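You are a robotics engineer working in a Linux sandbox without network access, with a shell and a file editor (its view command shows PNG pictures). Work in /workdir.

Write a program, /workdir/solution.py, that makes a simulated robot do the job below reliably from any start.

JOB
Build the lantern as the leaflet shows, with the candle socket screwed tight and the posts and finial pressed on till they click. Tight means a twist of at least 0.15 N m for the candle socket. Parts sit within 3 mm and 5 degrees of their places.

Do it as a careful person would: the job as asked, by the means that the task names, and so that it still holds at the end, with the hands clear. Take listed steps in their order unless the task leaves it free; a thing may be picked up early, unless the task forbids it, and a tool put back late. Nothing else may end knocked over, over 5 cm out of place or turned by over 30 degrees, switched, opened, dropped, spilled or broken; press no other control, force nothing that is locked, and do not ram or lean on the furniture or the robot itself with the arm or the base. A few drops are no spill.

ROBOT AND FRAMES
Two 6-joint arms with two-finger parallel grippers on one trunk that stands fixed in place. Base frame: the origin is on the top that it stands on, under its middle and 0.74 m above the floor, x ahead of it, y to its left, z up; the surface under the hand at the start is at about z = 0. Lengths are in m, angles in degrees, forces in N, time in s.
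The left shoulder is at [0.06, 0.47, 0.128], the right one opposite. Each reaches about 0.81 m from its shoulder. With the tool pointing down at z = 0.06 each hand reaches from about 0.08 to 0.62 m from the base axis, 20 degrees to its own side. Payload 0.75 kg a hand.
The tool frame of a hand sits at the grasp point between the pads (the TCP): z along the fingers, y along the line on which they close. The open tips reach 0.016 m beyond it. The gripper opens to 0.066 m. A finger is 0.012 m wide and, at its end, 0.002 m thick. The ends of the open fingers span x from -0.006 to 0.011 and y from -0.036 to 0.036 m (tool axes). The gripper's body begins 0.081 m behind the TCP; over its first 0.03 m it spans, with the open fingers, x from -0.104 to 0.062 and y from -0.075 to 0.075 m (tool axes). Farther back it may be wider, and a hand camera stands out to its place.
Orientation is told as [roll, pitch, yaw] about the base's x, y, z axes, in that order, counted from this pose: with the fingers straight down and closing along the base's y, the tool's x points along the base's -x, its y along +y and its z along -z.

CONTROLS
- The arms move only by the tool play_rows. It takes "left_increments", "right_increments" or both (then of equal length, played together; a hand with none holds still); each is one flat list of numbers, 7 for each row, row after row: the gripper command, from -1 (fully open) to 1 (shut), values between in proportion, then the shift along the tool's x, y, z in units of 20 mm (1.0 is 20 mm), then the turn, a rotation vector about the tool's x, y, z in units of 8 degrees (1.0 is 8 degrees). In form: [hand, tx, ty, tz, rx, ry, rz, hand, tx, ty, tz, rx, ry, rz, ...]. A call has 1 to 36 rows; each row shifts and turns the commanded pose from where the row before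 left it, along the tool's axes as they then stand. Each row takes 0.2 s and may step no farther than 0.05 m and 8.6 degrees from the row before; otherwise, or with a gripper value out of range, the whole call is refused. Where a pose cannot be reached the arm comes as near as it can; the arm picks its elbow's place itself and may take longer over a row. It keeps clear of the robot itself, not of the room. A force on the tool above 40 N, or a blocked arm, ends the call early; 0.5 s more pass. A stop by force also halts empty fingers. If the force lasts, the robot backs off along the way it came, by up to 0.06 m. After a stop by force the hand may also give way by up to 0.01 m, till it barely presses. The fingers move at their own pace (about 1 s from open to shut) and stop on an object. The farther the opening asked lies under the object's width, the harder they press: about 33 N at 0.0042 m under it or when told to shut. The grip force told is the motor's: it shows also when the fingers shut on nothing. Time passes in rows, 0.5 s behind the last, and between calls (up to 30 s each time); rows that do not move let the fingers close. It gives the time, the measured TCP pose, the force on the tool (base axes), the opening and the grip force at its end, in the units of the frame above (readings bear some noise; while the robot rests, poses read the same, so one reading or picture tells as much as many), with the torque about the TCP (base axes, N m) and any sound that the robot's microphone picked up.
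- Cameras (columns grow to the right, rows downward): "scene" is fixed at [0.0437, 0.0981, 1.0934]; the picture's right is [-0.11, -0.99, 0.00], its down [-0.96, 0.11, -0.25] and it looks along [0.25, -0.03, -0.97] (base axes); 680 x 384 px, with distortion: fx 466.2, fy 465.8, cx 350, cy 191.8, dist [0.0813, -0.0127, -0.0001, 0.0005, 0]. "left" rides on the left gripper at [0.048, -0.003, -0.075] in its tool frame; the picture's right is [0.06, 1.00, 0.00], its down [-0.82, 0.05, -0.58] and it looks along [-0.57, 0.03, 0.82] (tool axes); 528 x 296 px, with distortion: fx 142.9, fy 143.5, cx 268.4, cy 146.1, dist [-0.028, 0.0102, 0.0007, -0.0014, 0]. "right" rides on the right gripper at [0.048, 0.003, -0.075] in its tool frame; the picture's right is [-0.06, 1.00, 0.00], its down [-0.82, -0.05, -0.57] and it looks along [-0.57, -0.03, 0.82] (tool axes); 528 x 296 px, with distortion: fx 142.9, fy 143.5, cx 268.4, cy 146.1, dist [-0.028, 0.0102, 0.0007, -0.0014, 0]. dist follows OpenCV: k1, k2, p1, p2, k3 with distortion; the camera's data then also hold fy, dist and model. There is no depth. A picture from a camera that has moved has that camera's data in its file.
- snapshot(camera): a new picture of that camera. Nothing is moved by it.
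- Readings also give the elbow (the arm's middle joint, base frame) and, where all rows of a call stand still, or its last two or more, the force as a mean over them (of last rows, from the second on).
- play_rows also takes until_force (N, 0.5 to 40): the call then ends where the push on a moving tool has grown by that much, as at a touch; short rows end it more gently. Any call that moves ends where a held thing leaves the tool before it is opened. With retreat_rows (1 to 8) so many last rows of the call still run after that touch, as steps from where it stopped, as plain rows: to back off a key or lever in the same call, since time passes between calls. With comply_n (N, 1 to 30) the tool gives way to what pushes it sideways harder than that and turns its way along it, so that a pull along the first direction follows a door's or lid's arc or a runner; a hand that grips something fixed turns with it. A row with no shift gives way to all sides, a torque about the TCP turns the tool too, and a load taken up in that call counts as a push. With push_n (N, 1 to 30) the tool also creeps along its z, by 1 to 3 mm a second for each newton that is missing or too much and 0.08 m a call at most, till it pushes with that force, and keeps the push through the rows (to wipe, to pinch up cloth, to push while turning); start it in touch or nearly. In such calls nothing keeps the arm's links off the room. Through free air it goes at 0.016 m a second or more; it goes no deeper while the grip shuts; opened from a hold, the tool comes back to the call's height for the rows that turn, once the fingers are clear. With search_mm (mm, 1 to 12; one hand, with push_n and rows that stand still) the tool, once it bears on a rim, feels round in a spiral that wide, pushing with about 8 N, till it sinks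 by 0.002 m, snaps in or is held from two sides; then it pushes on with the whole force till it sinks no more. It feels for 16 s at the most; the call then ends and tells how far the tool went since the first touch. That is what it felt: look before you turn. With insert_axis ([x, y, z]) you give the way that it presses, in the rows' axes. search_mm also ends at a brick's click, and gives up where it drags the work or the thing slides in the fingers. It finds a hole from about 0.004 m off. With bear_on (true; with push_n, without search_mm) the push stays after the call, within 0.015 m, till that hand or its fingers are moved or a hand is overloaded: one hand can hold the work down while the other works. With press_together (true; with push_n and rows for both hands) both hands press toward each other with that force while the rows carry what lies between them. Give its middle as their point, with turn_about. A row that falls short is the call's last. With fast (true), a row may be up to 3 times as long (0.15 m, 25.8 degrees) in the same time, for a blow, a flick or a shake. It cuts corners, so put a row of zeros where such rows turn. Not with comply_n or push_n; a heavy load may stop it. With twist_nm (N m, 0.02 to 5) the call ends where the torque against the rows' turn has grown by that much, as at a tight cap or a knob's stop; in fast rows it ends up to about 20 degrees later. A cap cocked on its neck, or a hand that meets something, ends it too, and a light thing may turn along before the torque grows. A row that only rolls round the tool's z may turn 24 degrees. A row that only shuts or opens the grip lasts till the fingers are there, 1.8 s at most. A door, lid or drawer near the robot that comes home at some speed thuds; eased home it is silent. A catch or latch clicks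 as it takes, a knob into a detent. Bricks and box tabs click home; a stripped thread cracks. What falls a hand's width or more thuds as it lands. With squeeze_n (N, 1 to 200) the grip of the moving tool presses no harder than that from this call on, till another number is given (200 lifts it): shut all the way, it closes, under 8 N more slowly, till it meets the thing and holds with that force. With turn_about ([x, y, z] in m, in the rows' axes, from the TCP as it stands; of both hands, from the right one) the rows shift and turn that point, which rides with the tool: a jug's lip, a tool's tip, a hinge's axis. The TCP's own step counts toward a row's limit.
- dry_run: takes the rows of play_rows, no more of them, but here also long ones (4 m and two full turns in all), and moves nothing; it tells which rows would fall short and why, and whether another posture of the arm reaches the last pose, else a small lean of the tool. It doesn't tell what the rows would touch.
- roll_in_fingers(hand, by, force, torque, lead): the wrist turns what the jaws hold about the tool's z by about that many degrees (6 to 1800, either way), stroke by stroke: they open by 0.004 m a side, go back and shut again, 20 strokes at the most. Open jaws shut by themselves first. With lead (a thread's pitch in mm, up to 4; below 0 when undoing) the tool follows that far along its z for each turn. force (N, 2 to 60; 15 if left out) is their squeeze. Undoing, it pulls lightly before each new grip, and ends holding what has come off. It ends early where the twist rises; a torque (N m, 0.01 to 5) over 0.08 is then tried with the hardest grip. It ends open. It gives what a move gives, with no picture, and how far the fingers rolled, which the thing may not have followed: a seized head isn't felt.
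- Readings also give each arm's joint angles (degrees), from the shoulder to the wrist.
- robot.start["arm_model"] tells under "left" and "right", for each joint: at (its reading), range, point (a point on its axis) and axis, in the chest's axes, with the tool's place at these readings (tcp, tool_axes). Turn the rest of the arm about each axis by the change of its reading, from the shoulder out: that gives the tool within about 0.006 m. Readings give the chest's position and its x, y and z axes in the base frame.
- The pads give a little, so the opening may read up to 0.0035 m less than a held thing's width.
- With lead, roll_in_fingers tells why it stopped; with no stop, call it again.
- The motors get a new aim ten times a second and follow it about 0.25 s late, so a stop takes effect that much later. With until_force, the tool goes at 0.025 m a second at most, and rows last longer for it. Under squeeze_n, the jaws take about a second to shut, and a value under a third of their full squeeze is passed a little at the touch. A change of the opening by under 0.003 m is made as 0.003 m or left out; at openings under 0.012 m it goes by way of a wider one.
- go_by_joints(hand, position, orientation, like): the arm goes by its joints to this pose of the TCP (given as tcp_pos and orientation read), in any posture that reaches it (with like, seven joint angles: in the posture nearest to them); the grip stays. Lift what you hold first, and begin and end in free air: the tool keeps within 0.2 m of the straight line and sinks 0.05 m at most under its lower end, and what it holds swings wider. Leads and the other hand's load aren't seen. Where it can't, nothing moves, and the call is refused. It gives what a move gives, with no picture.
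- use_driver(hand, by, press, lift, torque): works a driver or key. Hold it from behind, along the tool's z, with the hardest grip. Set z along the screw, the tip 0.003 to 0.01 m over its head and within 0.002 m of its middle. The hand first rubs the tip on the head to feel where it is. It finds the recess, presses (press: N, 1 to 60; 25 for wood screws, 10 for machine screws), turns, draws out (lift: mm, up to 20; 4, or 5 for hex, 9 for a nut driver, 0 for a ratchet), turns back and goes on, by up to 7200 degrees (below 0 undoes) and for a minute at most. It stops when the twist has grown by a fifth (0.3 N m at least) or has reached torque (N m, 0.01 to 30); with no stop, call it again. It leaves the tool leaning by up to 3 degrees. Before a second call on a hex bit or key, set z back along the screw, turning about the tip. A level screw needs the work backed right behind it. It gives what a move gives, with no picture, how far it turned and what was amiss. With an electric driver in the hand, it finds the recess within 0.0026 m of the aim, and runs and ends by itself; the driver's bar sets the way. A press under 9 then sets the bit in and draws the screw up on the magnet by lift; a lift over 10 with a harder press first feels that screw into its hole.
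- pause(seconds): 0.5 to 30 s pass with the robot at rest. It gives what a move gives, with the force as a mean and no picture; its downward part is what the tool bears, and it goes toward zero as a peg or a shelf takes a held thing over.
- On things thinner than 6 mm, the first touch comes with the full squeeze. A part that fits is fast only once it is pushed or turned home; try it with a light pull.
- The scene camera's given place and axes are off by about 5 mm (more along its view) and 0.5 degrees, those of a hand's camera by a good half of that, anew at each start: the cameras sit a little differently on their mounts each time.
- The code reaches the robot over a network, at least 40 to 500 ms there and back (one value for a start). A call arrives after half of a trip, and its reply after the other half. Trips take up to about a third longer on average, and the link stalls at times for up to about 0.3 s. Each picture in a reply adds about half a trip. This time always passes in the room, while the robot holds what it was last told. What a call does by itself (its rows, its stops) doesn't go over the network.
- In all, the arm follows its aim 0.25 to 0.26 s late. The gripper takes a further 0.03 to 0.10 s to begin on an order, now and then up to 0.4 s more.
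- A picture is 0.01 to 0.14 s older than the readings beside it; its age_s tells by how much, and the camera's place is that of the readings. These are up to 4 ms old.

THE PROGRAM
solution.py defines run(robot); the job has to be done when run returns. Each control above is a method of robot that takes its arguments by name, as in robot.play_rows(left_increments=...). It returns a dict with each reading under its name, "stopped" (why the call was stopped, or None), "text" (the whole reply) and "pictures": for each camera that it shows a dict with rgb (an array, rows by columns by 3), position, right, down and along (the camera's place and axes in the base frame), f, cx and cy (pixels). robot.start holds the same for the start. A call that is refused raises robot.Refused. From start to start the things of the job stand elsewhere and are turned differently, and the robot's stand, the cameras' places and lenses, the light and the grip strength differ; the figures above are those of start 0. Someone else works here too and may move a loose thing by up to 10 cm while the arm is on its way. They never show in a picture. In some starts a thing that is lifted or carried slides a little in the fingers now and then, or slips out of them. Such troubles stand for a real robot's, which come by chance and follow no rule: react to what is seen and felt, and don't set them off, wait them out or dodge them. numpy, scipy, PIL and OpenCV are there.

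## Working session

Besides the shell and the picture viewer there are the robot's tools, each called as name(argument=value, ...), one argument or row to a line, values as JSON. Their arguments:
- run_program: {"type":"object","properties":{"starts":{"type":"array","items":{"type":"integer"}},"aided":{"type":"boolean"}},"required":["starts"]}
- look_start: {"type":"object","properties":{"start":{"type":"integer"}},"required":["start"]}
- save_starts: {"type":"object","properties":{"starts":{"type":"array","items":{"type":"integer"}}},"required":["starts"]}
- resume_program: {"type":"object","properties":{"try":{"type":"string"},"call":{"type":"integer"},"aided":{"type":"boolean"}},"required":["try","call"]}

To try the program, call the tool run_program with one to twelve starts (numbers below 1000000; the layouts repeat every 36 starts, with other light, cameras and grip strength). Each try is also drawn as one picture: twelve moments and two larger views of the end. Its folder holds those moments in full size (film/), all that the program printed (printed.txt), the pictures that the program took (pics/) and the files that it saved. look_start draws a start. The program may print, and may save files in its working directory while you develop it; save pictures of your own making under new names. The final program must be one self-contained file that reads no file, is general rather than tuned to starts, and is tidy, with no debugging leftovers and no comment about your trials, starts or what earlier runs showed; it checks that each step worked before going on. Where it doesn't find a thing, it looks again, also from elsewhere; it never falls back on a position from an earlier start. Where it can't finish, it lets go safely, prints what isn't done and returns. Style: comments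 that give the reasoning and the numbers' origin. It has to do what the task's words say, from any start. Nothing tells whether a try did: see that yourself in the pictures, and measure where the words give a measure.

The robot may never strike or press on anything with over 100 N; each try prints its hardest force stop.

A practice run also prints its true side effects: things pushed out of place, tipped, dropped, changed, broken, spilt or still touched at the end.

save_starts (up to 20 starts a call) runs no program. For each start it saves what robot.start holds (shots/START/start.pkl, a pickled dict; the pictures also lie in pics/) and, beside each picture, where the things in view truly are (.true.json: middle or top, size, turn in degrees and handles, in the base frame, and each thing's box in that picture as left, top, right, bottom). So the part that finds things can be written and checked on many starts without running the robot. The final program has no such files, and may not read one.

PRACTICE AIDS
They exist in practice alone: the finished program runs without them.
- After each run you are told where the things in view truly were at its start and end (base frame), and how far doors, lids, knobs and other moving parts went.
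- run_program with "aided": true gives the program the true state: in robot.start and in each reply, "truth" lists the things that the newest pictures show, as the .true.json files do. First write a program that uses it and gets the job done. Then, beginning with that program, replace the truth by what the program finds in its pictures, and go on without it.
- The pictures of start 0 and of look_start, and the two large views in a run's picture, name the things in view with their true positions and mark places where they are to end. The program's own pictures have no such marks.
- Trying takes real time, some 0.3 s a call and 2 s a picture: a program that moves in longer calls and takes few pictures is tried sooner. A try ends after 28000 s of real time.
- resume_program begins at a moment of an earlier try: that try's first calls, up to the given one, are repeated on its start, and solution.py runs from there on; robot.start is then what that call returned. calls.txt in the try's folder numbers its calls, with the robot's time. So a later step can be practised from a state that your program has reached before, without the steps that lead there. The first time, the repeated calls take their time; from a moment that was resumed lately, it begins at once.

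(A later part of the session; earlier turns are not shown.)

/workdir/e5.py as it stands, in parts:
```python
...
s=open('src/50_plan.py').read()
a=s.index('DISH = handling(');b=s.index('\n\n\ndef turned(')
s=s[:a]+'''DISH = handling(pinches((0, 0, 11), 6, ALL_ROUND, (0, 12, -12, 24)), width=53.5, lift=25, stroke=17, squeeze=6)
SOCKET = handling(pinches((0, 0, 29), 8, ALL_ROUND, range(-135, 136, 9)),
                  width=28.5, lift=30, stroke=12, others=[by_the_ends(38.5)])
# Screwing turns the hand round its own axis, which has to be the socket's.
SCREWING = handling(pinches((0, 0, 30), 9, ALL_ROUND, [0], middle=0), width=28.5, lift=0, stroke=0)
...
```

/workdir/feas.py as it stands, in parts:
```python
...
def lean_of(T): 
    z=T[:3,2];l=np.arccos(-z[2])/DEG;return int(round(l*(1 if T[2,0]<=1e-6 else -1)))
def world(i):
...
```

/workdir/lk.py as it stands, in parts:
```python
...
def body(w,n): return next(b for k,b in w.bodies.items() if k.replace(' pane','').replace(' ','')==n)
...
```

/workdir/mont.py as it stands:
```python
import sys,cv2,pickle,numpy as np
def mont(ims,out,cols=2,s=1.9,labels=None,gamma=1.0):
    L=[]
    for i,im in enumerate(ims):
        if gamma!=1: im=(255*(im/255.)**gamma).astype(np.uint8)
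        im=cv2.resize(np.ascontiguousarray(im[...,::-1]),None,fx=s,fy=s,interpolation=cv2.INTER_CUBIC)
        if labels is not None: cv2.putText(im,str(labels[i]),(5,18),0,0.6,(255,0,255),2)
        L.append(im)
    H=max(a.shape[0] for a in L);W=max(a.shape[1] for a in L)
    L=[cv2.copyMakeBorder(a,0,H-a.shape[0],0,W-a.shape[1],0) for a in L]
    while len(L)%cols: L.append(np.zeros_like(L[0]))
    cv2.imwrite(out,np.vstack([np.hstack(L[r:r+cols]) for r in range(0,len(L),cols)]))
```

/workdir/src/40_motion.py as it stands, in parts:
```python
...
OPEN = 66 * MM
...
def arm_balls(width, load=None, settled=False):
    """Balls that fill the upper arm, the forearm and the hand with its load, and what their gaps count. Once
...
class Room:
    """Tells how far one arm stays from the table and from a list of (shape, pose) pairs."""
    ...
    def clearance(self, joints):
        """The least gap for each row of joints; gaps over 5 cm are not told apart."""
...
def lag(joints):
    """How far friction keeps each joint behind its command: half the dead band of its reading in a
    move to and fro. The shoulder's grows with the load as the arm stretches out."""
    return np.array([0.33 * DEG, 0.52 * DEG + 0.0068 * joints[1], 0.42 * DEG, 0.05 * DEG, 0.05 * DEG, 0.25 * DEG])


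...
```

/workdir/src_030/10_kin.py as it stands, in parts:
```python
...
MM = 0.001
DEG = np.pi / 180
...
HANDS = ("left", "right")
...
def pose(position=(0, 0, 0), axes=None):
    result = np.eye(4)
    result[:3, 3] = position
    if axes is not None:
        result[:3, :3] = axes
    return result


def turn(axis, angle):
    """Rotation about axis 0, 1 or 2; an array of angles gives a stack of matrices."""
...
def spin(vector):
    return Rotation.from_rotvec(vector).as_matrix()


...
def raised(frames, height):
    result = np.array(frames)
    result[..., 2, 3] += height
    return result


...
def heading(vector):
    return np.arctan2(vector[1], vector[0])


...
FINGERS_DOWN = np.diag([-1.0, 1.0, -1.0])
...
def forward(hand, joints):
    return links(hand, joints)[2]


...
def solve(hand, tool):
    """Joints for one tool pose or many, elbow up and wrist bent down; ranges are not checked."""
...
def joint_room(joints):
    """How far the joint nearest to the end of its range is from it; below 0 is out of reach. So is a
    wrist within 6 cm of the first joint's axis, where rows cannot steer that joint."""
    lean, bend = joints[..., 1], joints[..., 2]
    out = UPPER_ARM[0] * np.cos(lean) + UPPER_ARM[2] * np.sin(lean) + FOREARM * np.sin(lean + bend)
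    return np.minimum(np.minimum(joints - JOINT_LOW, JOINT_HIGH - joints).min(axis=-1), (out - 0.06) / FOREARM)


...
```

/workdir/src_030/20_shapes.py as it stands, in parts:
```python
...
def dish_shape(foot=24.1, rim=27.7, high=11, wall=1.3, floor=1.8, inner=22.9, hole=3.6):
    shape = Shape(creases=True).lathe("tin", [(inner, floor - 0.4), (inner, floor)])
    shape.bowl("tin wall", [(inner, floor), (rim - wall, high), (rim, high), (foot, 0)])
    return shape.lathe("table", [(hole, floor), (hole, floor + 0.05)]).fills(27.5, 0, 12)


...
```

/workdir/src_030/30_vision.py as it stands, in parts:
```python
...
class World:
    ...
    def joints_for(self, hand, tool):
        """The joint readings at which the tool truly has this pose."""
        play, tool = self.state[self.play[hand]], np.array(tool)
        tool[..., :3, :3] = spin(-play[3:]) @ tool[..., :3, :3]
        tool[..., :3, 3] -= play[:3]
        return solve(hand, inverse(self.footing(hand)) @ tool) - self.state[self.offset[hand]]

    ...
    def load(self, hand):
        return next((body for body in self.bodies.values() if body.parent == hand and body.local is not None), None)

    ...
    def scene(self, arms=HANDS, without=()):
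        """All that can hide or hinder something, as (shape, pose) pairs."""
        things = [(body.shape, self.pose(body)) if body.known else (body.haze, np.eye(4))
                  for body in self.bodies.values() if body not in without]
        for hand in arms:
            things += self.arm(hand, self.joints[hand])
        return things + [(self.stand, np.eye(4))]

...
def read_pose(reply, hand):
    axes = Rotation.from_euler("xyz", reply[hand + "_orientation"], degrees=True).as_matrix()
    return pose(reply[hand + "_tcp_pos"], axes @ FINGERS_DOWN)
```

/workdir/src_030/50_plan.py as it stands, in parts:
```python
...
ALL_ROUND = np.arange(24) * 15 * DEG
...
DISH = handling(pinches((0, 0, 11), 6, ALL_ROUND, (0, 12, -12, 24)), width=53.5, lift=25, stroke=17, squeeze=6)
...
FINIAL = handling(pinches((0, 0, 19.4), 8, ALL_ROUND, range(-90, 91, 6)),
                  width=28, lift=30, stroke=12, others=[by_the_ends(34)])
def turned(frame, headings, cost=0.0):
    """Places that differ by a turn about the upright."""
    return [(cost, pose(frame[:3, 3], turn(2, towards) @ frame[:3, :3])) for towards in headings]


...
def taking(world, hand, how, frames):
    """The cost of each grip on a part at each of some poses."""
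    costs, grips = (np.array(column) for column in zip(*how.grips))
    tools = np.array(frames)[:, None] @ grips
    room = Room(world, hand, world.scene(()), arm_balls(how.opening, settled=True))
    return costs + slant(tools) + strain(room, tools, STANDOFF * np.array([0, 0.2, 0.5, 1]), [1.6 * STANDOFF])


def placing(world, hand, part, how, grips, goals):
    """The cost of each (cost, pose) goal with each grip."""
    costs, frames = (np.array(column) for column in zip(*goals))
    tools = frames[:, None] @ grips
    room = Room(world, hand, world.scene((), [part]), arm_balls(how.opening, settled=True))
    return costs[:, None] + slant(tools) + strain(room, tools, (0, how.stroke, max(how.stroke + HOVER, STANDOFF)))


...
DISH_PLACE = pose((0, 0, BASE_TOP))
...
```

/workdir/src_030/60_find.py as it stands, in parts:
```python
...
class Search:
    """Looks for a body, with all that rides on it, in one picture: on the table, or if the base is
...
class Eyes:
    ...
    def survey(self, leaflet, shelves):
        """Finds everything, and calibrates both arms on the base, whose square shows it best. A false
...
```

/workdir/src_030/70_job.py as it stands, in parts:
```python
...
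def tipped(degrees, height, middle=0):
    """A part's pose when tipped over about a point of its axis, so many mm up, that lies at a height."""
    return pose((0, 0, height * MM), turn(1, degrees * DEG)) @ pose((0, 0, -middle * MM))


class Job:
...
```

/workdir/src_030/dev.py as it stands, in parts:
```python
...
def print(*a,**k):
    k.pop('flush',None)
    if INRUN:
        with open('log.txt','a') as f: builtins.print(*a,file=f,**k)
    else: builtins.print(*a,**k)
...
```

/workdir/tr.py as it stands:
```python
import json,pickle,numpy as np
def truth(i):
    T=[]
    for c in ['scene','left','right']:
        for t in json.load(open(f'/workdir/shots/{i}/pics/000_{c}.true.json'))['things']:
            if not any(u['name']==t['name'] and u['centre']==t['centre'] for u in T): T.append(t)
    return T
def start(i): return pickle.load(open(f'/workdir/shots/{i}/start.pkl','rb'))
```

```bash
cd /workdir && head -70 runs/030_start367/calls.txt | cut -c1-200; cat runs/030_start367/pics/045_left.json; cat dev_env.py | head -40; cat mock.py | head -60
```

```text
1 5.2 s play_rows
2 7.3 s play_rows
3 7.5 s snapshot
4 39.7 s play_rows
5 45.1 s play_rows
6 45.3 s snapshot
7 52.1 s play_rows
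8 52.3 s snapshot
9 56.6 s play_rows
10 57.1 s snapshot
11 63.8 s play_rows
12 69.0 s play_rows
13 69.2 s snapshot
14 71.1 s play_rows
15 71.3 s snapshot
16 77.4 s play_rows
17 83.0 s play_rows
18 83.2 s snapshot
19 89.4 s play_rows
20 91.8 s play_rows
21 92.0 s snapshot
22 99.2 s play_rows
23 99.3 s snapshot
24 108.0 s play_rows
25 110.0 s play_rows
26 114.9 s play_rows
27 115.1 s snapshot
28 121.1 s play_rows
29 121.3 s snapshot
30 130.0 s play_rows
31 130.2 s snapshot
32 134.9 s play_rows
33 135.1 s snapshot
34 139.7 s play_rows
35 139.9 s snapshot
36 144.2 s play_rows
37 144.3 s snapshot
38 145.4 s snapshot
39 149.5 s play_rows
40 149.8 s snapshot
41 154.5 s play_rows
42 154.7 s snapshot
43 163.2 s play_rows
44 163.4 s snapshot
45 164.3 s snapshot
46 165.5 s snapshot
47 166.4 s snapshot
48 167.5 s snapshot
49 168.3 s snapshot
50 169.4 s snapshot
51 170.3 s snapshot
52 171.4 s snapshot
53 172.2 s snapshot
54 173.4 s snapshot
55 174.2 s snapshot
56 175.4 s snapshot
57 176.2 s snapshot
58 185.1 s play_rows
59 189.2 s play_rows
{"position": [0.3695, 0.5905, 0.1988], "right": [-0.307, 0.9517, -0.0014], "down": [0.5384, 0.175, 0.8243], "along": [0.7848, 0.2522, -0.5661], "f": 142.9, "cx": 268.4, "cy": 146.1, "fy": 143.5, "dist": [-0.028, 0.0102, 0.0007, -0.0014, 0], "model": "radial", "age_s": 0.048}import glob as _g, pickle, sys, time
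for _f in sorted(_g.glob('/workdir/src/[0-9]*.py')): exec(compile(open(_f).read(),_f,'exec'))
from mont import mont
from tr import truth,start
np.set_printoptions(linewidth=200,suppress=True,precision=4)
def draw(W,pic,bodies,s=3,crop=None,gamma=0.8,scene=None,flip=True,box=False):
    im=cv2.resize((255*(pic.rgb/255.)**gamma).astype(np.uint8),None,fx=s,fy=s,interpolation=cv2.INTER_CUBIC)
    allp=[]
    for b in bodies:
        if b.local is None: continue
        e=Edges(pic,W.camera(pic.camera)[0],[(b.shape,np.eye(4))],W.pose(b),scene or W.scene())
        for u,sg,cr in zip(e.pixel,e.signed,e.crease):
            cv2.circle(im,tuple(np.round(((u+0.5)*s-0.5)*8).astype(int)),9,(0,255,0) if sg else (0,255,255) if cr else (255,0,255),-1,cv2.LINE_AA,3);allp.append(u)
    if box and allp:
        c=(np.min(allp,0)+np.max(allp,0))/2;x0,y0=np.clip(c-box/2,0,pic.size-box).astype(int);crop=(x0,y0,x0+box,y0+box)
    if crop: im=im[crop[1]*s:crop[3]*s,crop[0]*s:crop[2]*s]
    return im[::-1,::-1] if flip and pic.camera!='scene' else im

def qof(r,h): return np.radians(np.array(r[h+'_joint angles'])[[0,1,3,4,5,6]])
SHORT={'lantern base':'base','drip dish':'dish','lantern candle':'candle','candle socket':'socket','roof finial':'finial','tin roof':'roof','top frame':'frame','post holder':'holder','pane holder':'rack','grooved post':'post'}
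def shape_of(n):
    if n.startswith('post'): return post_shape()
    if n in('red','green','blue','yellow'): return pane_shape(n)
    return globals()[n+'_shape']()
def true_poses(T):
    if isinstance(T,dict): T=list(T.values())
    out={};k=0
    for t in T:
        n=SHORT.get(t['name'],t['name'].split()[0]);c=np.array(t['centre']);R=turn(2,t['yaw']*DEG);z0=t['foot_top_z'][0]
        if n in('tack','leaflet') or n not in list(SHORT.values())+['red','green','blue','yellow']: continue
        if n=='post': n='post%d'%k;k+=1;z0+=0.014
        if n in('socket','finial'):
            R=turn(2,t['yaw']*DEG+LYING[n])@turn(1,t['tilt']*DEG);out[n]=pose(c-R[:,2]*t['size'][2]/2,R)
        else: out[n]=pose([c[0],c[1],z0],R)
    C=[out[k] for k in('green','blue','red','yellow') if k in out]
    if 'rack' not in out and len(C)==4: out['rack']=pose(np.mean([c[:3,3] for c in C],0)*(1,1,0),C[0][:3,:3])
    P=[out['post%d'%i] for i in range(k)]
    if 'holder' not in out and k==4: out['holder']=pose(np.mean([c[:3,3] for c in P],0)*(1,1,0),turn(2,heading(P[3][:3,3]-P[0][:3,3])))
    if 'holder' in out and k<4:
        for i in range(4): out['post%d'%i]=out['holder']@pose([POST_SLOTS[i],0,0.024])
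# kinematic dry run of the whole job on true layouts: python3 mock.py 0 1 2
from dev_env import *
import feas,traceback
lean=lambda T:int(round(np.arccos(np.clip(-T[2,2],-1,1))/DEG*(1 if T[2,0]<=1e-6 else -1)))
class Mock:
    class Refused(Exception): pass
    def __init__(s,i):
        s.start=start(i);s.cmd={h:read_pose(s.start,h) for h in HANDS};s.q={h:solve(h,s.cmd[h]) for h in HANDS};s.w={h:OPEN for h in HANDS};s.t=0;s.turn=0;s.calls=0;s.gap=1
    def play_rows(s,**k):
        h='left' if 'left_increments' in k else 'right';rows=np.reshape(k[h+'_increments'],(-1,7));assert 1<=len(rows)<=36;stopped=None
        for r in rows:
            assert np.linalg.norm(r[1:4])*.02<=.05 and np.linalg.norm(r[4:])*8<=(24 if not r[1:6].any() else 8.6)
            s.cmd[h]=s.cmd[h]@pose(r[1:4]*.02,spin(r[4:]*8*DEG));q=solve(h,s.cmd[h]);d=q-s.q[h];s.q[h]+=np.sign(d)*np.maximum(abs(d)-lag(q),0)
            s.t+=.3 if 'twist_nm' in k else max(.2,np.linalg.norm(r[1:4])*.02/.025) if 'until_force' in k else .2
            if 'twist_nm' in k:
                s.turn+=r[6]*8
                if s.turn>1080: stopped='grew';s.cmd[h]=forward(h,s.q[h]);break
        s.t+=1.1;s.calls+=1
        s.w[h]=OPEN*(1-rows[-1,0])/2 or s.how.width-1.5*MM
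        out=dict(stopped=stopped,heard='snap',time=s.t)
        for g in HANDS:
            T=forward(g,s.q[g]);out[g+'_tcp_pos']=T[:3,3];out[g+'_orientation']=Rotation.from_matrix(T[:3,:3]@FINGERS_DOWN).as_euler('xyz',degrees=True);out[g+'_width']=s.w[g]
        return out
def look(self,hands,*bodies,**k):
    self.arms.robot.t+=.5;self.confirmed.update(dict.fromkeys(bodies,1));return {b:1. for b in bodies if b is not None and not b.fast}
Eyes.look=look;Eyes.check_table=lambda s:None;Eyes.see_fingers=lambda s,p:None
def overlook(self,*a):
    W=self.arms.robot.W
    for k,b in W.bodies.items():
        if k in self.world.bodies: self.world.put(self.world.bodies[k],W.pose(b),doubt(1,0,1,0))
Eyes.overlook=overlook
_ap=Job.approach
def ap(self,part,how,hand,grip): self.arms.robot.how=how;return _ap(self,part,how,hand,grip)
Job.approach=ap
_tk=Job.take
def tk(self,part,how,plan): OUT.append('%s:%s%d(%.0f)'%(part.name[:3],plan.hand[0],lean(self.world.pose(part)@plan.grip),plan.cost));return _tk(self,part,how,plan)
Job.take=tk
_sd=Job.set_down
def sd(self,part,how,carrier,place): OUT[-1]+='%d%s'%(lean(self.world.pose(carrier)@place@inverse(part.local)),'' if carrier else 'R');return _sd(self,part,how,carrier,place)
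Job.set_down=sd
_sw=Job.sweep
def sw(self): r=_sw(self);OUT.append('sw%s%.0f'%(r[0][0],r[2]/DEG));return r
Job.sweep=sw
_lo=lookout
def lookout(*a,**k):
    r=_lo(*a,**k)
    if len(a)>3 and r[0]>5.5: OUT[-1]+='!L%.0f'%min(r[0],99)
    return r
_do=Job.draw_out
def do(self,part):
    a=self.world.pose(part);_do(self,part);d=miss(a,self.world.pose(part))[0]
    if d>1e-3:
        w=self.world;OUT[-1]+='D%.0f/%.0f'%((a-w.pose(part))[0,3]/MM,gaps_to(w.scene((),[part,self.shelves]),self.eyes.marks(part)-12*MM*UP,.05).min()/MM)
Job.draw_out=do
if __name__=='__main__':
  for i in map(int,sys.argv[1:]):
    R=Mock(i);R.W=feas.world(i);OUT=[];t=time.time()
    try:
        job=Job(R)
        for name,step in job.steps():
```

View /workdir/runs/030_start365/film.png

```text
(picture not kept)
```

save_starts(
  starts=[365,367],
)

```text
shots/365: start.pkl, pics/000_scene.true.json, pics/000_right.true.json, pics/000_left.true.json
shots/367: start.pkl, pics/000_scene.true.json, pics/000_right.true.json, pics/000_left.true.json
```

```bash
cd /workdir && cat tr.py feas.py | head -70; sed -n 60,80p mock.py; sed -n 40,80p dev_env.py; cat lk.py
```

```text
import json,pickle,numpy as np
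def truth(i):
    T=[]
    for c in ['scene','left','right']:
        for t in json.load(open(f'/workdir/shots/{i}/pics/000_{c}.true.json'))['things']:
            if not any(u['name']==t['name'] and u['centre']==t['centre'] for u in T): T.append(t)
    return T
def start(i): return pickle.load(open(f'/workdir/shots/{i}/start.pkl','rb'))
from dev_env import *
import os
def lean_of(T): 
    z=T[:3,2];l=np.arccos(-z[2])/DEG;return int(round(l*(1 if T[2,0]<=1e-6 else -1)))
def world(i):
    f=f'shots/{i}/world.pkl'
    S=start(i);W=true_world(S,truth(i))
    if os.path.exists(f):
        add_furniture(W);P=pickle.load(open(f,'rb'))
        for k in P: W.put(W.bodies[k],P[k],[.003]*2+[0]*4)
    else:
        pic=Picture('scene',S['pictures']['scene']);[W.observe(pic,W.bodies[k]) for k in('base','frame') if k in W.bodies]
        print(add_furniture(W,pic),end=' ');pickle.dump({k:W.pose(W.bodies[k]) for k in('shelves','leaflet')},open(f,'wb'))
    return W
if __name__=='__main__':
  for i in map(int,sys.argv[1:]):
    W=world(i);B=W.bodies;out=[];t=time.time()
    print(i,W.pose(B['shelves'])[:2,3].round(3),W.pose(B['leaflet'])[:2,3].round(3),end=' ')
    if 'base' not in B: print('nobase');continue
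    base=W.pose(B['base'])
    def do(name,how,goals,final=None,keep=True):
        if name not in B: out.append(name[:3]+':?');return 0
        p=choose(W,B[name],how,goals)
        if keep: out.append('%s:%s'%(name[:3],'XXX' if p.hand is None else '%s%d/%d(%.1f)'%(p.hand[0],lean_of(W.pose(B[name])@p.grip),lean_of(p.goal@p.grip),p.cost)))
        B[name].local=p.goal if p.hand else goals[0][1]
        return p.cost
    do('dish',DISH,turned(base@DISH_PLACE,ALL_ROUND))
    do('socket',LYING_SOCKET,sum((turned(base@P,ALL_ROUND) for P in PANE_PLACES),[]))
    do('socket',SOCKET,turned(base@SOCKET_PLACE,ALL_ROUND))
    do('candle',CANDLE,turned(base@SOCKET_PLACE@CANDLE_PLACE,ALL_ROUND))
    for k in range(4): do('post%d'%k,POST,turned(base@POST_PLACES[k],SQUARE))
    if all(k in B for k in PANES):
        home={k:B[k].local for k in PANES};costs=[]
        front=int(np.argmin([(base@P)[0,3] for P in PANE_PLACES]))
        for r in list(range(4))+[None]:
            for k in PANES: B[k].local=home[k]
            rr=np.argmin(costs) if r is None else r
            c=sum(do(k,PANE,turned(base@PANE_PLACES[(front+rr+PANES_ROUND.index(k))%4],SQUARE[::2]),keep=r is None) for k in PANES)
            if r is not None: costs.append(c)
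        out.append(str(np.round(costs,0)))
    do('frame',FRAME,turned(base@FRAME_PLACE,SQUARE))
    do('roof',ROOF,turned(base@FRAME_PLACE@ROOF_PLACE,SQUARE))
    do('finial',FINIAL,turned(base@FRAME_PLACE@ROOF_PLACE@FINIAL_PLACE,ALL_ROUND))
    print(' '.join(out),'%.0fs'%(time.time()-t),flush=True)
        for name,step in job.steps():
            if not job.attempt(step): OUT.append('GAVE UP '+name);break
        job.finish()
    except Exception: traceback.print_exc()
    print(i,' '.join(OUT),'| %.0fs %d calls cpu %.0f'%(R.t,R.calls,time.time()-t),flush=True)
        for i in range(4): out['post%d'%i]=out['holder']@pose([POST_SLOTS[i],0,0.024])
    return out
LYING={'socket':np.pi,'finial':np.pi}
def true_world(S,T,sig=(.5*MM,.5*MM,.3*MM,.1*DEG,.1*DEG,.4*DEG)):
    W=World(S)
    for n,P in true_poses(T).items(): W.put(W.add(n,shape_of(n)),P,sig)
    return W
def set_arm(W,r,pic=None):
    for h in HANDS:
        P=read_pose(r,h)
        if pic is not None and pic.camera==h: P=pic.given@inverse(W.seat[h])
        W.read_joints(h,solve(h,P));W.width[h]=r[h+'_width']
def add_furniture(W,pic=None):
    b=W.add('shelves',shelves_shape());l=W.add('leaflet',leaflet_shape())
    if pic is None: return
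    def scan(body,frames,sig):
        best=(-1,None)
        for F in frames:
            W.put(body,F,sig);e=Edges(pic,W.camera('scene')[0],[(body.shape,np.eye(4))],F,W.scene())
            if len(e)<30: continue
            e.keep(np.random.permutation(len(e))[:200])
            g=np.arange(-.026,.027,.002);tr=np.array([(x,y,0,0,0,0) for x in g for y in g])
            s=e.score(pic.tint,e.pixel+np.einsum('nij,tj->tni',e.motion,tr),1.25)
            if s.max()>best[0]: best=(s.max(),nudged(F,tr[s.argmax()]))
        W.put(body,best[1],sig);return best[0]
    a=scan(l,[pose([x,y,0],turn(2,a*DEG)@turn(1,30*DEG)) for x in np.arange(.35,.61,.05) for y in np.arange(-.05,.26,.05) for a in(-3,0,3)],[.003,.003,0,0,0,.02])
    c=scan(b,[pose([x,y,0]) for x in(.49,.54,.59) for y in np.arange(-.05,.21,.05)],[.003,.003,0,0,0,0])
    return a,c
# python3 lk.py RUN n1,n2,... body1,body2 [box] [b]
from dev_env import *
exec(open('src/dev.py').read())
def load(run,n,after=False):
    class R:
        start=pickle.load(open(run+'/start.pkl','rb'));Refused=Exception
    job=Job(R);cam,data,S,T=pickle.load(open(run+'/looks/%03d.pkl'%n,'rb'))
    if after and os.path.exists(run+'/looks/%03d_after.pkl'%n): S=pickle.load(open(run+'/looks/%03d_after.pkl'%n,'rb'))
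    restore(job,S);DEV['truth']=T;DEV['job']=job;return job,Picture(cam,data),T
def loadcp(run,i):
    class R:
        start=pickle.load(open(run+'/start.pkl','rb'));Refused=Exception
    job=Job(R);restore(job,pickle.load(open(run+'/cp_%d.pkl'%i,'rb')));return job
def rundir(x): return 'runs/%s_start%s'%tuple(x.split('_')) if '_' in x else sorted(_g.glob('runs/%s*'%x))[0]
def body(w,n): return next(b for k,b in w.bodies.items() if k.replace(' pane','').replace(' ','')==n)
import glob as _g
if __name__=='__main__':
    ims=[];box=int(sys.argv[4]) if len(sys.argv)>4 else 0
    items=[x.split(':') if ':' in x else (sys.argv[1],x) for x in sys.argv[2].split(',')];N=len(items);cols=min(N,4 if N in(4,7,8) else 3)
    for r,n in items:
        job,pic,T=load(rundir(r),int(n),not(len(sys.argv)>5 and sys.argv[5]=='b'));w=job.world
        B=[body(w,b) for b in sys.argv[3].split(',') if b!='-']
        s=max(1,min(6,(1500//cols)//box)) if box else (2 if N<3 else 1)
        im=draw(w,pic,[b for b in B if b.known] if '-' not in sys.argv[3] else [],s=s,box=False,flip=False)
        if box:
            b=B[-1];c=pic.pixels(carry(inverse(w.camera(pic.camera)[0])@w.pose(b),b.shape.corners.mean(0)))
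            x0,y0=np.clip(c-box/2,0,pic.size-box).astype(int);im=im[y0*s:(y0+box)*s,x0*s:(x0+box)*s]
        ims.append(im[::-1,::-1] if pic.camera!='scene' else im)
    mont(ims,'v/a.png',cols=cols if box else 1 if N<3 else 2,s=1,labels=[n for r,n in items])
```

```bash
cd /workdir && export OMP_NUM_THREADS=1 OPENBLAS_NUM_THREADS=1 && cat > rq.py <<'E'
# replay of the survey of an unaided run from its saved pictures: python3 rq.py 030_367
from dev_env import *
import json,os
from PIL import Image
class Replay:
    class Refused(Exception): pass
    def __init__(s,run,i):
        s.start=start(i);s.cmd={h:read_pose(s.start,h) for h in HANDS};s.q={h:solve(h,s.cmd[h]) for h in HANDS};s.w={h:OPEN for h in HANDS}
        s.files=[f for f in sorted(_g.glob(run+'/pics/*.json')) if '/000_' not in f and 'true' not in f];s.k=0
    def play_rows(s,**k):
        h='left' if 'left_increments' in k else 'right'
        for r in np.reshape(k[h+'_increments'],(-1,7)):
            s.cmd[h]=s.cmd[h]@pose(r[1:4]*.02,spin(r[4:]*8*DEG));q=solve(h,s.cmd[h]);d=q-s.q[h];s.q[h]+=np.sign(d)*np.maximum(abs(d)-lag(q),0)
        out=dict(stopped=None)
        for g in HANDS:
            T=forward(g,s.q[g]);out[g+'_tcp_pos']=T[:3,3];out[g+'_orientation']=Rotation.from_matrix(T[:3,:3]@FINGERS_DOWN).as_euler('xyz',degrees=True);out[g+'_width']=s.w[g]
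        return out
    def snapshot(s,camera):
        f=s.files[s.k];s.k+=1;d=json.load(open(f));d['rgb']=np.array(Image.open(f[:-4]+'png').convert('RGB'))
        assert camera in f,(camera,f)
        off=''
        if camera in HANDS: off='%.0f mm off'%(np.linalg.norm((forward(camera,s.q[camera])@s.job.world.seat[camera])[:3,3]-d['position'])/MM)
        print(' pic',os.path.basename(f),off)
        return dict(pictures={camera:d})
import glob as _g
def replay(x):
    r,i=x.split('_');R=Replay('runs/%s_start%s'%(r,i),int(i));job=R.job=Job(R);return R,job
if __name__=='__main__':
    R,job=replay(sys.argv[1]);w=job.world
    _pl=Search.place
    def pl(self,*a,**k):
        r=_pl(self,*a,**k);print('  search',self.body.name,round(r,2),self.body.local[:3,3].round(3) if r else '');return r
    Search.place=pl
    try: job.survey()
    except AssertionError as e: print('diverged',e)
    for k,b in w.bodies.items():
        if b.known and b.parent is None: print(k,w.pose(b)[:3,3].round(3),round(heading(w.pose(b)[:3,0])/DEG),round(w.pose(b)[2,2],2))
    print({h:(w.state[w.offset[h]]/DEG).round(1) for h in HANDS})
    pickle.dump((w.state,w.spread,{k:b.local for k,b in w.bodies.items()},w.joints),open('v/rq.pkl','wb'))
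    for h in HANDS:
        c=taking(w,h,DISH,[w.pose(job.dish)])[0];print(h,'take',np.sort(c)[:5])
        g=np.array([x for _,x in DISH.grips]);print(h,'place',np.sort(placing(w,h,job.dish,DISH,g,turned(w.pose(job.base)@DISH_PLACE,ALL_ROUND)).ravel())[:3])
E
time python3 rq.py 030_367
```

```text
 pic 004_scene.json 
  search base 1.33 [0.119 0.174 0.   ]
  search rack 0.86 [ 0.182 -0.098 -0.   ]
  search holder 0.96 [ 0.3    0.367 -0.   ]
  search frame 1.65 [ 0.389 -0.241  0.   ]
  search roof 1.22 [ 0.141 -0.288 -0.   ]
  search finial 0.5 [0.406 0.395 0.011]
  search socket 0.18 [0.388 0.274 0.014]
  search dish 0.19 [0.532 0.629 0.   ]
  search candle 0.91 [ 0.107  0.331 -0.   ]
 pic 009_left.json 4 mm off
 pic 012_left.json 4 mm off
 pic 014_left.json 3 mm off
 pic 019_right.json 15 mm off
 pic 021_right.json 13 mm off
 pic 026_left.json 131 mm off
 pic 030_right.json 8 mm off
 pic 033_right.json 4 mm off
 pic 039_left.json 3 mm off
  search finial 0 
 pic 042_left.json 59 mm off
  search socket 0.24 [0.36  0.289 0.014]
 pic 045_left.json 4 mm off
  search dish 0 
 pic 047_left.json 62 mm off
  search dish 0 
 pic 050_scene.json 
  search dish 0.18 [0.524 0.519 0.   ]
 pic 052_left.json 67 mm off
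  search dish 0 
 pic 053_left.json 67 mm off
  search dish 0 
 pic 056_scene.json 
  search dish 0.24 [ 0.387 -0.233  0.   ]
diverged ('right', 'runs/030_start367/pics/058_left.json')
base [ 0.122  0.181 -0.   ] 29 1.0
dish [ 0.387 -0.233  0.   ] -11 1.0
socket [0.36  0.288 0.014] -131 -0.0
candle [0.101 0.333 0.   ] 0 1.0
frame [ 0.392 -0.235  0.   ] 93 1.0
roof [ 0.146 -0.284  0.   ] 50 1.0
finial [0.399 0.401 0.011] 69 0.14
holder [ 0.293  0.372 -0.   ] 90 1.0
rack [ 0.179 -0.093 -0.   ] -90 1.0
shelves [ 0.495  0.123 -0.   ] 0 1.0
leaflet [ 0.433  0.114 -0.   ] -3 0.87
{'left': array([-0.6,  0.5,  0.2,  1.3,  2.4, -0.8]), 'right': array([ 0.2,  0.1,  0.1,  1.6, -3.4, -2.9])}
left take [inf inf inf inf inf]
left place [0.0478 0.0478 0.0479]
right take [0.4412 0.4596 0.5273 0.5419 0.6326]
right place [4.0718 4.0722 4.073 ]
real	1m23.843s
user	1m22.299s
sys	0m0.512s
```

```bash
cd /workdir && cat mont.py; cat runs/030_start367/pics/058_left.json runs/030_start367/pics/061_left.json; python3 - <<'E'
from mont import mont
from PIL import Image
import numpy as np
d='runs/030_start367/pics/'
L=lambda n:np.array(Image.open(d+n+'.png').convert('RGB'))
mont([L('004_scene'),L('056_scene'),L('058_left')[::-1,::-1],L('061_left')[::-1,::-1]],'v/a.png',cols=2,s=1,labels=['004','056','058','061'])
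E
```

```text
import sys,cv2,pickle,numpy as np
def mont(ims,out,cols=2,s=1.9,labels=None,gamma=1.0):
    L=[]
    for i,im in enumerate(ims):
        if gamma!=1: im=(255*(im/255.)**gamma).astype(np.uint8)
        im=cv2.resize(np.ascontiguousarray(im[...,::-1]),None,fx=s,fy=s,interpolation=cv2.INTER_CUBIC)
        if labels is not None: cv2.putText(im,str(labels[i]),(5,18),0,0.6,(255,0,255),2)
        L.append(im)
    H=max(a.shape[0] for a in L);W=max(a.shape[1] for a in L)
    L=[cv2.copyMakeBorder(a,0,H-a.shape[0],0,W-a.shape[1],0) for a in L]
    while len(L)%cols: L.append(np.zeros_like(L[0]))
    cv2.imwrite(out,np.vstack([np.hstack(L[r:r+cols]) for r in range(0,len(L),cols)]))
{"position": [0.3555, 0.6987, 0.1237], "right": [0.1916, 0.9815, 0.0041], "down": [0.375, -0.077, 0.9237], "along": [0.907, -0.1754, -0.3829], "f": 142.9, "cx": 268.4, "cy": 146.1, "fy": 143.5, "dist": [-0.028, 0.0102, 0.0007, -0.0014, 0], "model": "radial", "age_s": 0.037}{"position": [0.2267, 0.3263, 0.19], "right": [0.0601, -0.9982, -0.0012], "down": [-0.6443, -0.0397, 0.7637], "along": [-0.7624, -0.0452, -0.6455], "f": 142.9, "cx": 268.4, "cy": 146.1, "fy": 143.5, "dist": [-0.028, 0.0102, 0.0007, -0.0014, 0], "model": "radial", "age_s": 0.044}
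```

View /workdir/v/a.png

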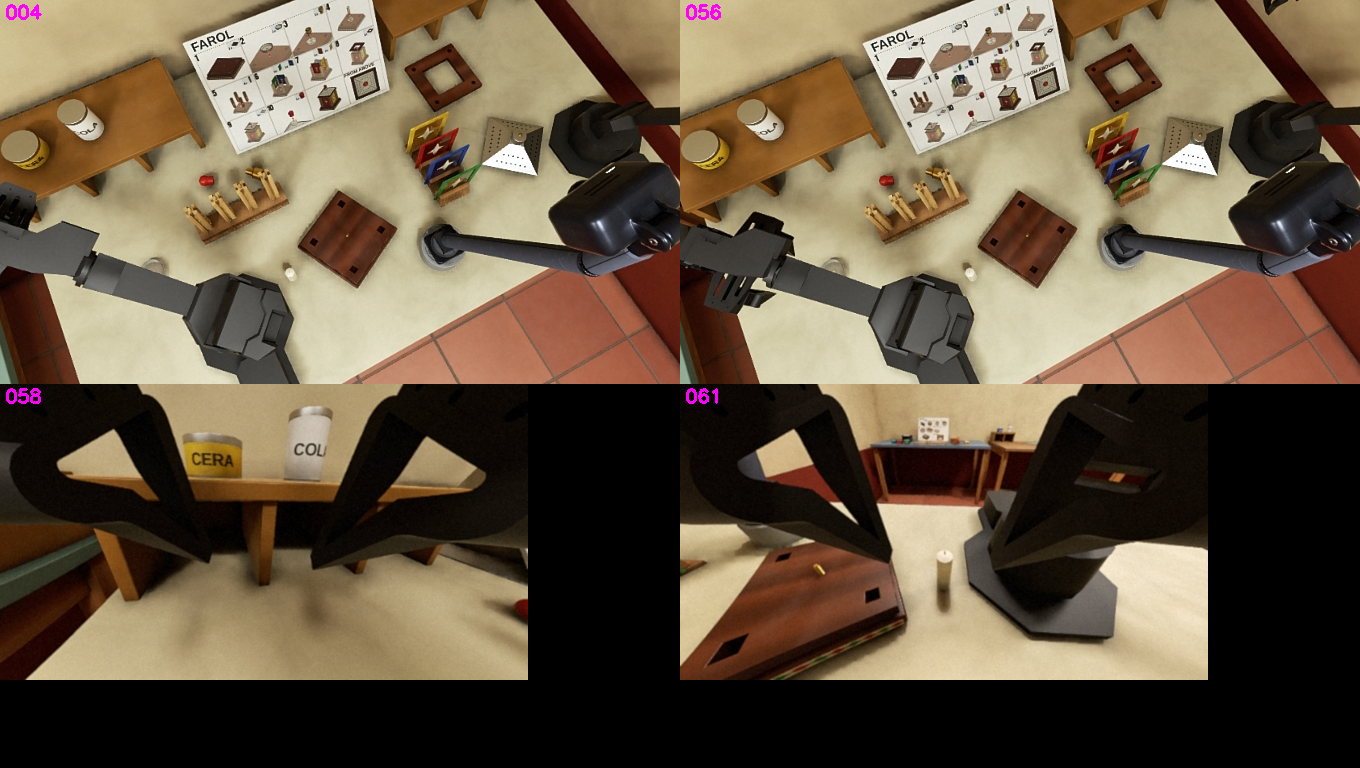

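```bash
cd /workdir && export OMP_NUM_THREADS=1 OPENBLAS_NUM_THREADS=1 && cat src/probe.py; cat > t35.py <<'E'
from dev_env import *
import feas
print('dish mid z',dish_shape().corners.mean(0))
W=feas.world(5);B=W.bodies
f=B['finial'];print(W.pose(f).round(3))
for k in B:
    if k not in('base','finial','shelves','leaflet','holder','rack'): B[k].local=pose((5,5,0))
P=pose((0.118,0.35,0),turn(2,(-22+180)*DEG))@tipped(82,13,17);f.local=P
for name,how in(('side',FINIAL),('ends',FINIAL.others[0])):
    costs,grips=(np.array(c) for c in zip(*how.grips));tools=P@grips
    room=Room(W,'left',W.scene(()),arm_balls(how.opening,settled=True))
    J=np.array([W.joints_for('left',raised(tools,h)) for h in(0,.01,.025,.05)])
    spare=joint_room(J).min(0);gap=np.min([room.clearance(j) for j in J],0);lev=np.abs(tools[:,2,1])
    ok=(spare>-2*DEG)&(lev<.4)
    print(name,ok.sum(),'of',len(ok))
    for i in sorted(np.flatnonzero(ok),key=lambda i:-gap[i])[:8]:
        print('  gap %.1f spare %.0f lev %.2f lean %d'%(gap[i]/MM,spare[i]/DEG,lev[i],feas.lean_of(tools[i])),(J[0][i]/DEG).round(),'z',tools[i][:3,2].round(2))
E
python3 t35.py
```

```text
import pickle, os
def run(robot):
    me=int(os.getcwd().split('start')[-1].split('_')[0]);hand=HANDS[me%2];rng=np.random.default_rng(me)
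    T0=read_pose(robot.start,hand);q0=solve(hand,T0);out=[]
    # other arm out of the way
    o=OTHER[hand];To=pose(SHOULDER[o]*(1,1,0)+turn(2,-SENSE[o]*60*DEG)@(0.25,0,0.3),tool_axes(-SENSE[o]*60*DEG,0))
    rows=[];last=read_pose(robot.start,o)
    for T in forward(o,np.linspace(solve(o,last),solve(o,To),36)[1:]):
        s=inverse(last)@T;rows+=[-1,*(s[:3,3]/.02),*(spin_of(s[:3,:3])/(8*DEG))];last=T
    r0=robot.play_rows(**{o+'_increments':rows})
    for n in range(700):
        while True:
            if me<2: p=SHOULDER[hand]*(1,1,0)+turn(2,rng.uniform(-100,100)*DEG)@(rng.uniform(.05,.22),0,rng.uniform(.01,.16))
            elif n%2: p=np.array([rng.uniform(-.05,.14),rng.uniform(-.15,.15),rng.uniform(.01,.3)])
            else: p=np.array([rng.uniform(0,.5),rng.uniform(-.3,.6)*-SENSE[hand],rng.uniform(.01,.35)])
            T=pose(p,tool_axes(rng.uniform(0,6.28),rng.uniform(-95,95)*DEG));q=solve(hand,T)
            if joint_room(q)>0 and q[4]>20*DEG: break
        far=solve(hand,pose(p+(unit((p-SHOULDER[hand])*(1,1,0))*.12+(0,0,.06) if me<2 else (.15,0,.05)),T[:3,:3]))
        if joint_room(far)<0 or np.abs(far-q).max()>100*DEG: far=(q+q0)/2
        Q=np.vstack([np.linspace(q0,far,17)[1:],np.linspace(far,q,21)[1:]]);rows=[];last=T0
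        for T in forward(hand,Q):
            s=inverse(last)@T;rows+=[-1,*(s[:3,3]/.02),*(spin_of(s[:3,:3])/(8*DEG))];last=T
        try: r=robot.dry_run(**{hand+'_increments':rows})
        except robot.Refused as e: r=dict(text='REFUSED %s'%e)
        out.append((hand,Q,r))
        if n%50==49: pickle.dump((out,dict(r0)),open('probe.pkl','wb'))
dish mid z [-0.     -0.      0.0045]
[[-0.139  0.035 -0.99   0.2  ]
 [-0.005 -0.999 -0.035  0.395]
 [-0.99   0.     0.139  0.011]
 [ 0.     0.     0.     1.   ]]
side 48 of 744
  gap -17.2 spare 17 lev 0.26 lean -17 [ 71. -13. 151.  -5.  59.  50.] z [-0.03  0.29 -0.96]
  gap -31.9 spare 15 lev 0.26 lean -15 [ 76. -16. 153.  -9.  57.  58.] z [ 0.07  0.25 -0.97]
  gap -36.2 spare 17 lev 0.26 lean 17 [  72.  -14.  151.   -4.   59. -129.] z [-0.03  0.29 -0.96]
  gap -46.3 spare 12 lev 0.26 lean 15 [ 82. -19. 156. -14.  55.  66.] z [ 0.16  0.21 -0.96]
  gap -47.4 spare 11 lev 0.00 lean -8 [ 57. -22. 157.   6.  52.  31.] z [-0.13  0.05 -0.99]
  gap -51.0 spare 14 lev 0.26 lean 15 [  77.  -17.  154.   -8.   57. -121.] z [ 0.07  0.25 -0.97]
  gap -60.4 spare 10 lev 0.26 lean 18 [ 88. -21. 158. -19.  54.  75.] z [ 0.26  0.16 -0.95]
  gap -61.1 spare 9 lev 0.00 lean -2 [ 62. -27. 159.   2.  49.  39.] z [-0.03  0.01 -1.  ]
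ends 28 of 52
  gap -5.4 spare 7 lev 0.14 lean 60 [ 89.  20. 133. -16.  85. 163.] z [ 0.26  0.83 -0.5 ]
  gap -5.6 spare 13 lev 0.14 lean 41 [ 83.   5. 141. -13.  74. 157.] z [ 0.14  0.64 -0.76]
  gap -5.7 spare 10 lev 0.14 lean 50 [ 87.  13. 137. -15.  80. 160.] z [ 0.2   0.74 -0.64]
  gap -7.5 spare 18 lev 0.14 lean 31 [ 79.  -3. 145. -11.  68. 152.] z [ 0.08  0.51 -0.86]
  gap -8.0 spare 24 lev 0.14 lean -31 [ 80.  -2. 144. -10.  67. -28.] z [ 0.08  0.51 -0.86]
  gap -8.1 spare 28 lev 0.14 lean -41 [ 84.   6. 140. -13.  73. -23.] z [ 0.14  0.64 -0.76]
  gap -11.8 spare 20 lev 0.14 lean -21 [ 74.  -9. 148.  -7.  62. -35.] z [ 0.01  0.37 -0.93]
  gap -12.8 spare 31 lev 0.14 lean -50 [ 87.  14. 137. -14.  79. -20.] z [ 0.2   0.74 -0.64]
```

```bash
cd /workdir && python3 - <<'E'
import pickle,glob,numpy as np,collections
M=collections.defaultdict(list)
for f in sorted(glob.glob('runs/02[5-7]_*/cp_0.pkl')):
    S=pickle.load(open(f,'rb'))
    for k,v in S['confirmed'].items():
        if k in('dish','socket','candle','finial'): M[k].append(round(float(v),2))
for k,v in M.items(): print(k,sorted(v))
E
grep -l "would meet" runs/*/texts.txt | head -5; grep -h "would meet" runs/*/texts.txt | head -3 | cut -c1-400
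```

```text
finial [0.34, 0.41, 0.42, 0.44, 0.45, 0.46, 0.47, 0.47, 0.48, 0.48, 0.5, 0.5, 0.5, 0.51, 0.52, 0.53, 0.53, 0.54, 0.54, 0.54, 0.54, 0.54, 0.55, 0.55, 0.56, 0.56, 0.57, 0.57, 0.58, 0.59, 0.6, 0.61, 0.61, 0.62, 0.63, 0.64]
socket [0.26, 0.26, 0.28, 0.28, 0.29, 0.32, 0.32, 0.33, 0.34, 0.34, 0.38, 0.38, 0.4, 0.41, 0.42, 0.44, 0.44, 0.44, 0.45, 0.47, 0.48, 0.49, 0.49, 0.51, 0.52, 0.52, 0.53, 0.57, 0.57, 0.57, 0.57, 0.58, 0.59, 0.6, 0.62, 0.63]
candle [0.2, 0.2, 0.21, 0.28, 0.32, 0.33, 0.36, 0.36, 0.36, 0.37, 0.38, 0.42, 0.45, 0.45, 0.47, 0.47, 0.48, 0.56, 0.57, 0.57, 0.58, 0.59, 0.59, 0.6, 0.62, 0.62, 0.62, 0.63, 0.64, 0.69, 0.69, 0.81, 0.82, 0.83, 0.84, 0.93]
dish [0.26, 0.49, 0.52, 0.57, 0.58, 0.6, 0.62, 0.62, 0.62, 0.65, 0.65, 0.65, 0.65, 0.65, 0.66, 0.69, 0.69, 0.7, 0.7, 0.7, 0.71, 0.71, 0.72, 0.72, 0.73, 0.75, 0.76, 0.77, 0.77, 0.77, 0.78, 0.79, 0.79, 0.8, 0.81, 0.85]
runs/019_start23/texts.txt
runs/025_start5/texts.txt
runs/028_start3002/texts.txt
left hand out of reach, approached as far as the arm can: row 24 (row 24: the arm would meet the robot's body; short by 0.013 m and 0.0 degrees)
left hand out of reach, approached as far as the arm can: row 3 (row 3: the arm would meet the robot's body; short by 0.009 m and 2.0 degrees)
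left hand out of reach, approached as far as the arm can: row 3 (row 3: the arm would meet the robot's body; short by 0.006 m and 1.0 degrees)
```

```bash
cd /workdir && ls runs/*/probe.pkl; cat pb.py pb2.py pb3.py | head -90
```

```text
runs/020_start0/probe.pkl
runs/020_start1/probe.pkl
runs/020_start2/probe.pkl
runs/020_start3/probe.pkl
from dev_env import *
import re
def data(ss):
    D=[]
    for s in ss:
        out,r0=pickle.load(open('runs/020_start%d/probe.pkl'%s,'rb'))
        for h,Q,r in out:
            t=r['text']
            if 'every row' in t: D.append((h,Q[-1],None,Q));continue
            m=re.search(r'\(row (\d+): ([^;]*);',t)
            if not m or 'body' not in m.group(2): continue
            k=int(m.group(1))-1
            if k>0: D.append((h,Q[k-1],Q[k],Q[:k]))
    return D
if __name__=='__main__':
    import collections
    for s in range(4):
        out,r0=pickle.load(open('runs/020_start%d/probe.pkl'%s,'rb'))
        print(collections.Counter((re.search(r'\(row (\d+): ([^;]*);',r['text']) or [0,0,r['text'][:40]])[2] for h,Q,r in out))
    upper,fore=limb_shapes();stand=stand_shape()
    for ss in ((0,1),(2,3)):
        D=data(ss);rows=[]
        for h,a,b,Q in D:
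            if b is None: continue
            L=links(h,b);f=[]
            for balls in (HAND_BALLS,finger_balls(OPEN)):
                p=carry(L[2],balls[:,:3]);f.append((gaps_to([(stand,np.eye(4))],p,.2)-balls[:,3]).min())
                f.append((gaps_to([(upper,L[0])],p,.2)-balls[:,3]).min()+ARM_GAP)
            p=carry(L[1],FOREARM_BALLS[:,:3]);f.append((gaps_to([(stand,np.eye(4))],p,.2)-FOREARM_BALLS[:,3]).min())
            rows.append(np.array(f)/MM)
        rows=np.array(rows);print(len(rows),'least gap at blocked',np.percentile(rows.min(1),[0,10,50,75,90,97,100]).round(),np.bincount(rows.argmin(1)))
        for k in range(5):
            m=rows.argmin(1)==k
            if m.any(): print(k,m.sum(),np.percentile(rows[m,k],[0,10,50,75,90,97,100]).round())
from pb import *
D=data((0,1));B=np.vstack([HAND_BALLS,finger_balls(OPEN)])
ims=[]
def panel(P,R,ax):
    im=np.full((400,400,3),255,np.uint8)
    for p,r in zip(P,R): cv2.circle(im,(int(200+p[ax[0]]*900),int((200 if ax[1]==1 else 390)-p[ax[1]]*900)),max(int(r*900),1),(120,160,220),-1)
    for v in range(-200,400,50):
        cv2.line(im,(200+int(v*.9),0),(200+int(v*.9),400),(0,0,0) if v==0 else (90,90,90),1);y=(200 if ax[1]==1 else 390)-int(v*.9);cv2.line(im,(0,y),(400,y),(0,0,0) if v==0 else (90,90,90),1)
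    return im
for frame in('base','link1'):
    P=[];R=[]
    for h,a,b,Q in D:
        for q in Q[-4:]:
            p=carry(forward(h,q),B[:,:3])-SHOULDER[h]*(1,1,0)
            if frame=='link1': p=p@turn(2,SENSE[h]*q[0])
            P.append(p);R.append(B[:,3])
    P=np.vstack(P);R=np.concatenate(R);m=np.hypot(P[:,0],P[:,1])<.22;P,R=P[m],R[m]
    for z in(.03,.08,.13):
        d=np.abs(P[:,2]-z);m=d<R+.004;ims.append(panel(P[m],np.sqrt(np.maximum(R[m]**2-d[m]**2,0)),(0,1)))
    d=np.abs(P[:,1]);m=d<R+.004;ims.append(panel(P[m],np.sqrt(np.maximum(R[m]**2-d[m]**2,0)),(0,2)))
mont(ims,'v/a.png',cols=4,s=0.9,labels=['base z30','z80','z130','xz','l1 z30','z80','z130','xz'])
from pb import *
from scipy.optimize import minimize
D=data((0,1,2,3));B=np.vstack([HAND_BALLS,finger_balls(OPEN)])
def pts(h,q): 
    p=carry(forward(h,q),B[:,:3])-SHOULDER[h]*(1,1,0);return p
near=lambda h,q:np.linalg.norm((forward(h,q)[:3,3]-SHOULDER[h])[:2])<.3
F=np.array([pts(h,a) for h,a,b,Q in D if near(h,a)]);K=np.array([pts(h,b) for h,a,b,Q in D if b is not None and near(h,b)])
qa=np.array([a for h,a,b,Q in D if near(h,a)]);qb=np.array([b for h,a,b,Q in D if b is not None and near(h,b)])
print(len(F),len(K))
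def cyl(P,x,r,hgt,hx=None):
    a=np.hypot(P[...,0]-x,P[...,1])-r;b=P[...,2]-hgt
    return np.hypot(np.maximum(a,0),np.maximum(b,0))+np.minimum(np.maximum(a,b),0)
def gap(P,v):
    v=v*MM
    g=np.minimum(np.minimum(cyl(P,v[6],v[0],v[1]),cyl(P,v[6],v[2],v[3])),cyl(P,v[6],v[4],v[5]))-B[:,3]
    g[:,len(HAND_BALLS):]-=v[7]
    return g.min(1)/MM
def loss(v): return np.logaddexp(0,-gap(F,v)/2).sum()+np.logaddexp(0,gap(K,v)/2).sum()*2
r=minimize(loss,[125,40,105,100,70,150,0,0],method='Powell',options=dict(maxfev=1500));v=r.x;print(v.round(),r.fun)
print('free',np.percentile(gap(F,v),[0,1,5,10,25,50]).round(),'blocked',np.percentile(gap(K,v),[10,50,75,90,95,99,100]).round())
g=gap(K,v)
for i in np.argsort(-g)[:10]: 
    j=np.argmin(np.hypot(K[i,:,0],K[i,:,1]));print('%.0f'%g[i],(qb[i]/DEG).round(),(K[i,j]/MM).round(),(B[j]/MM).round())
```

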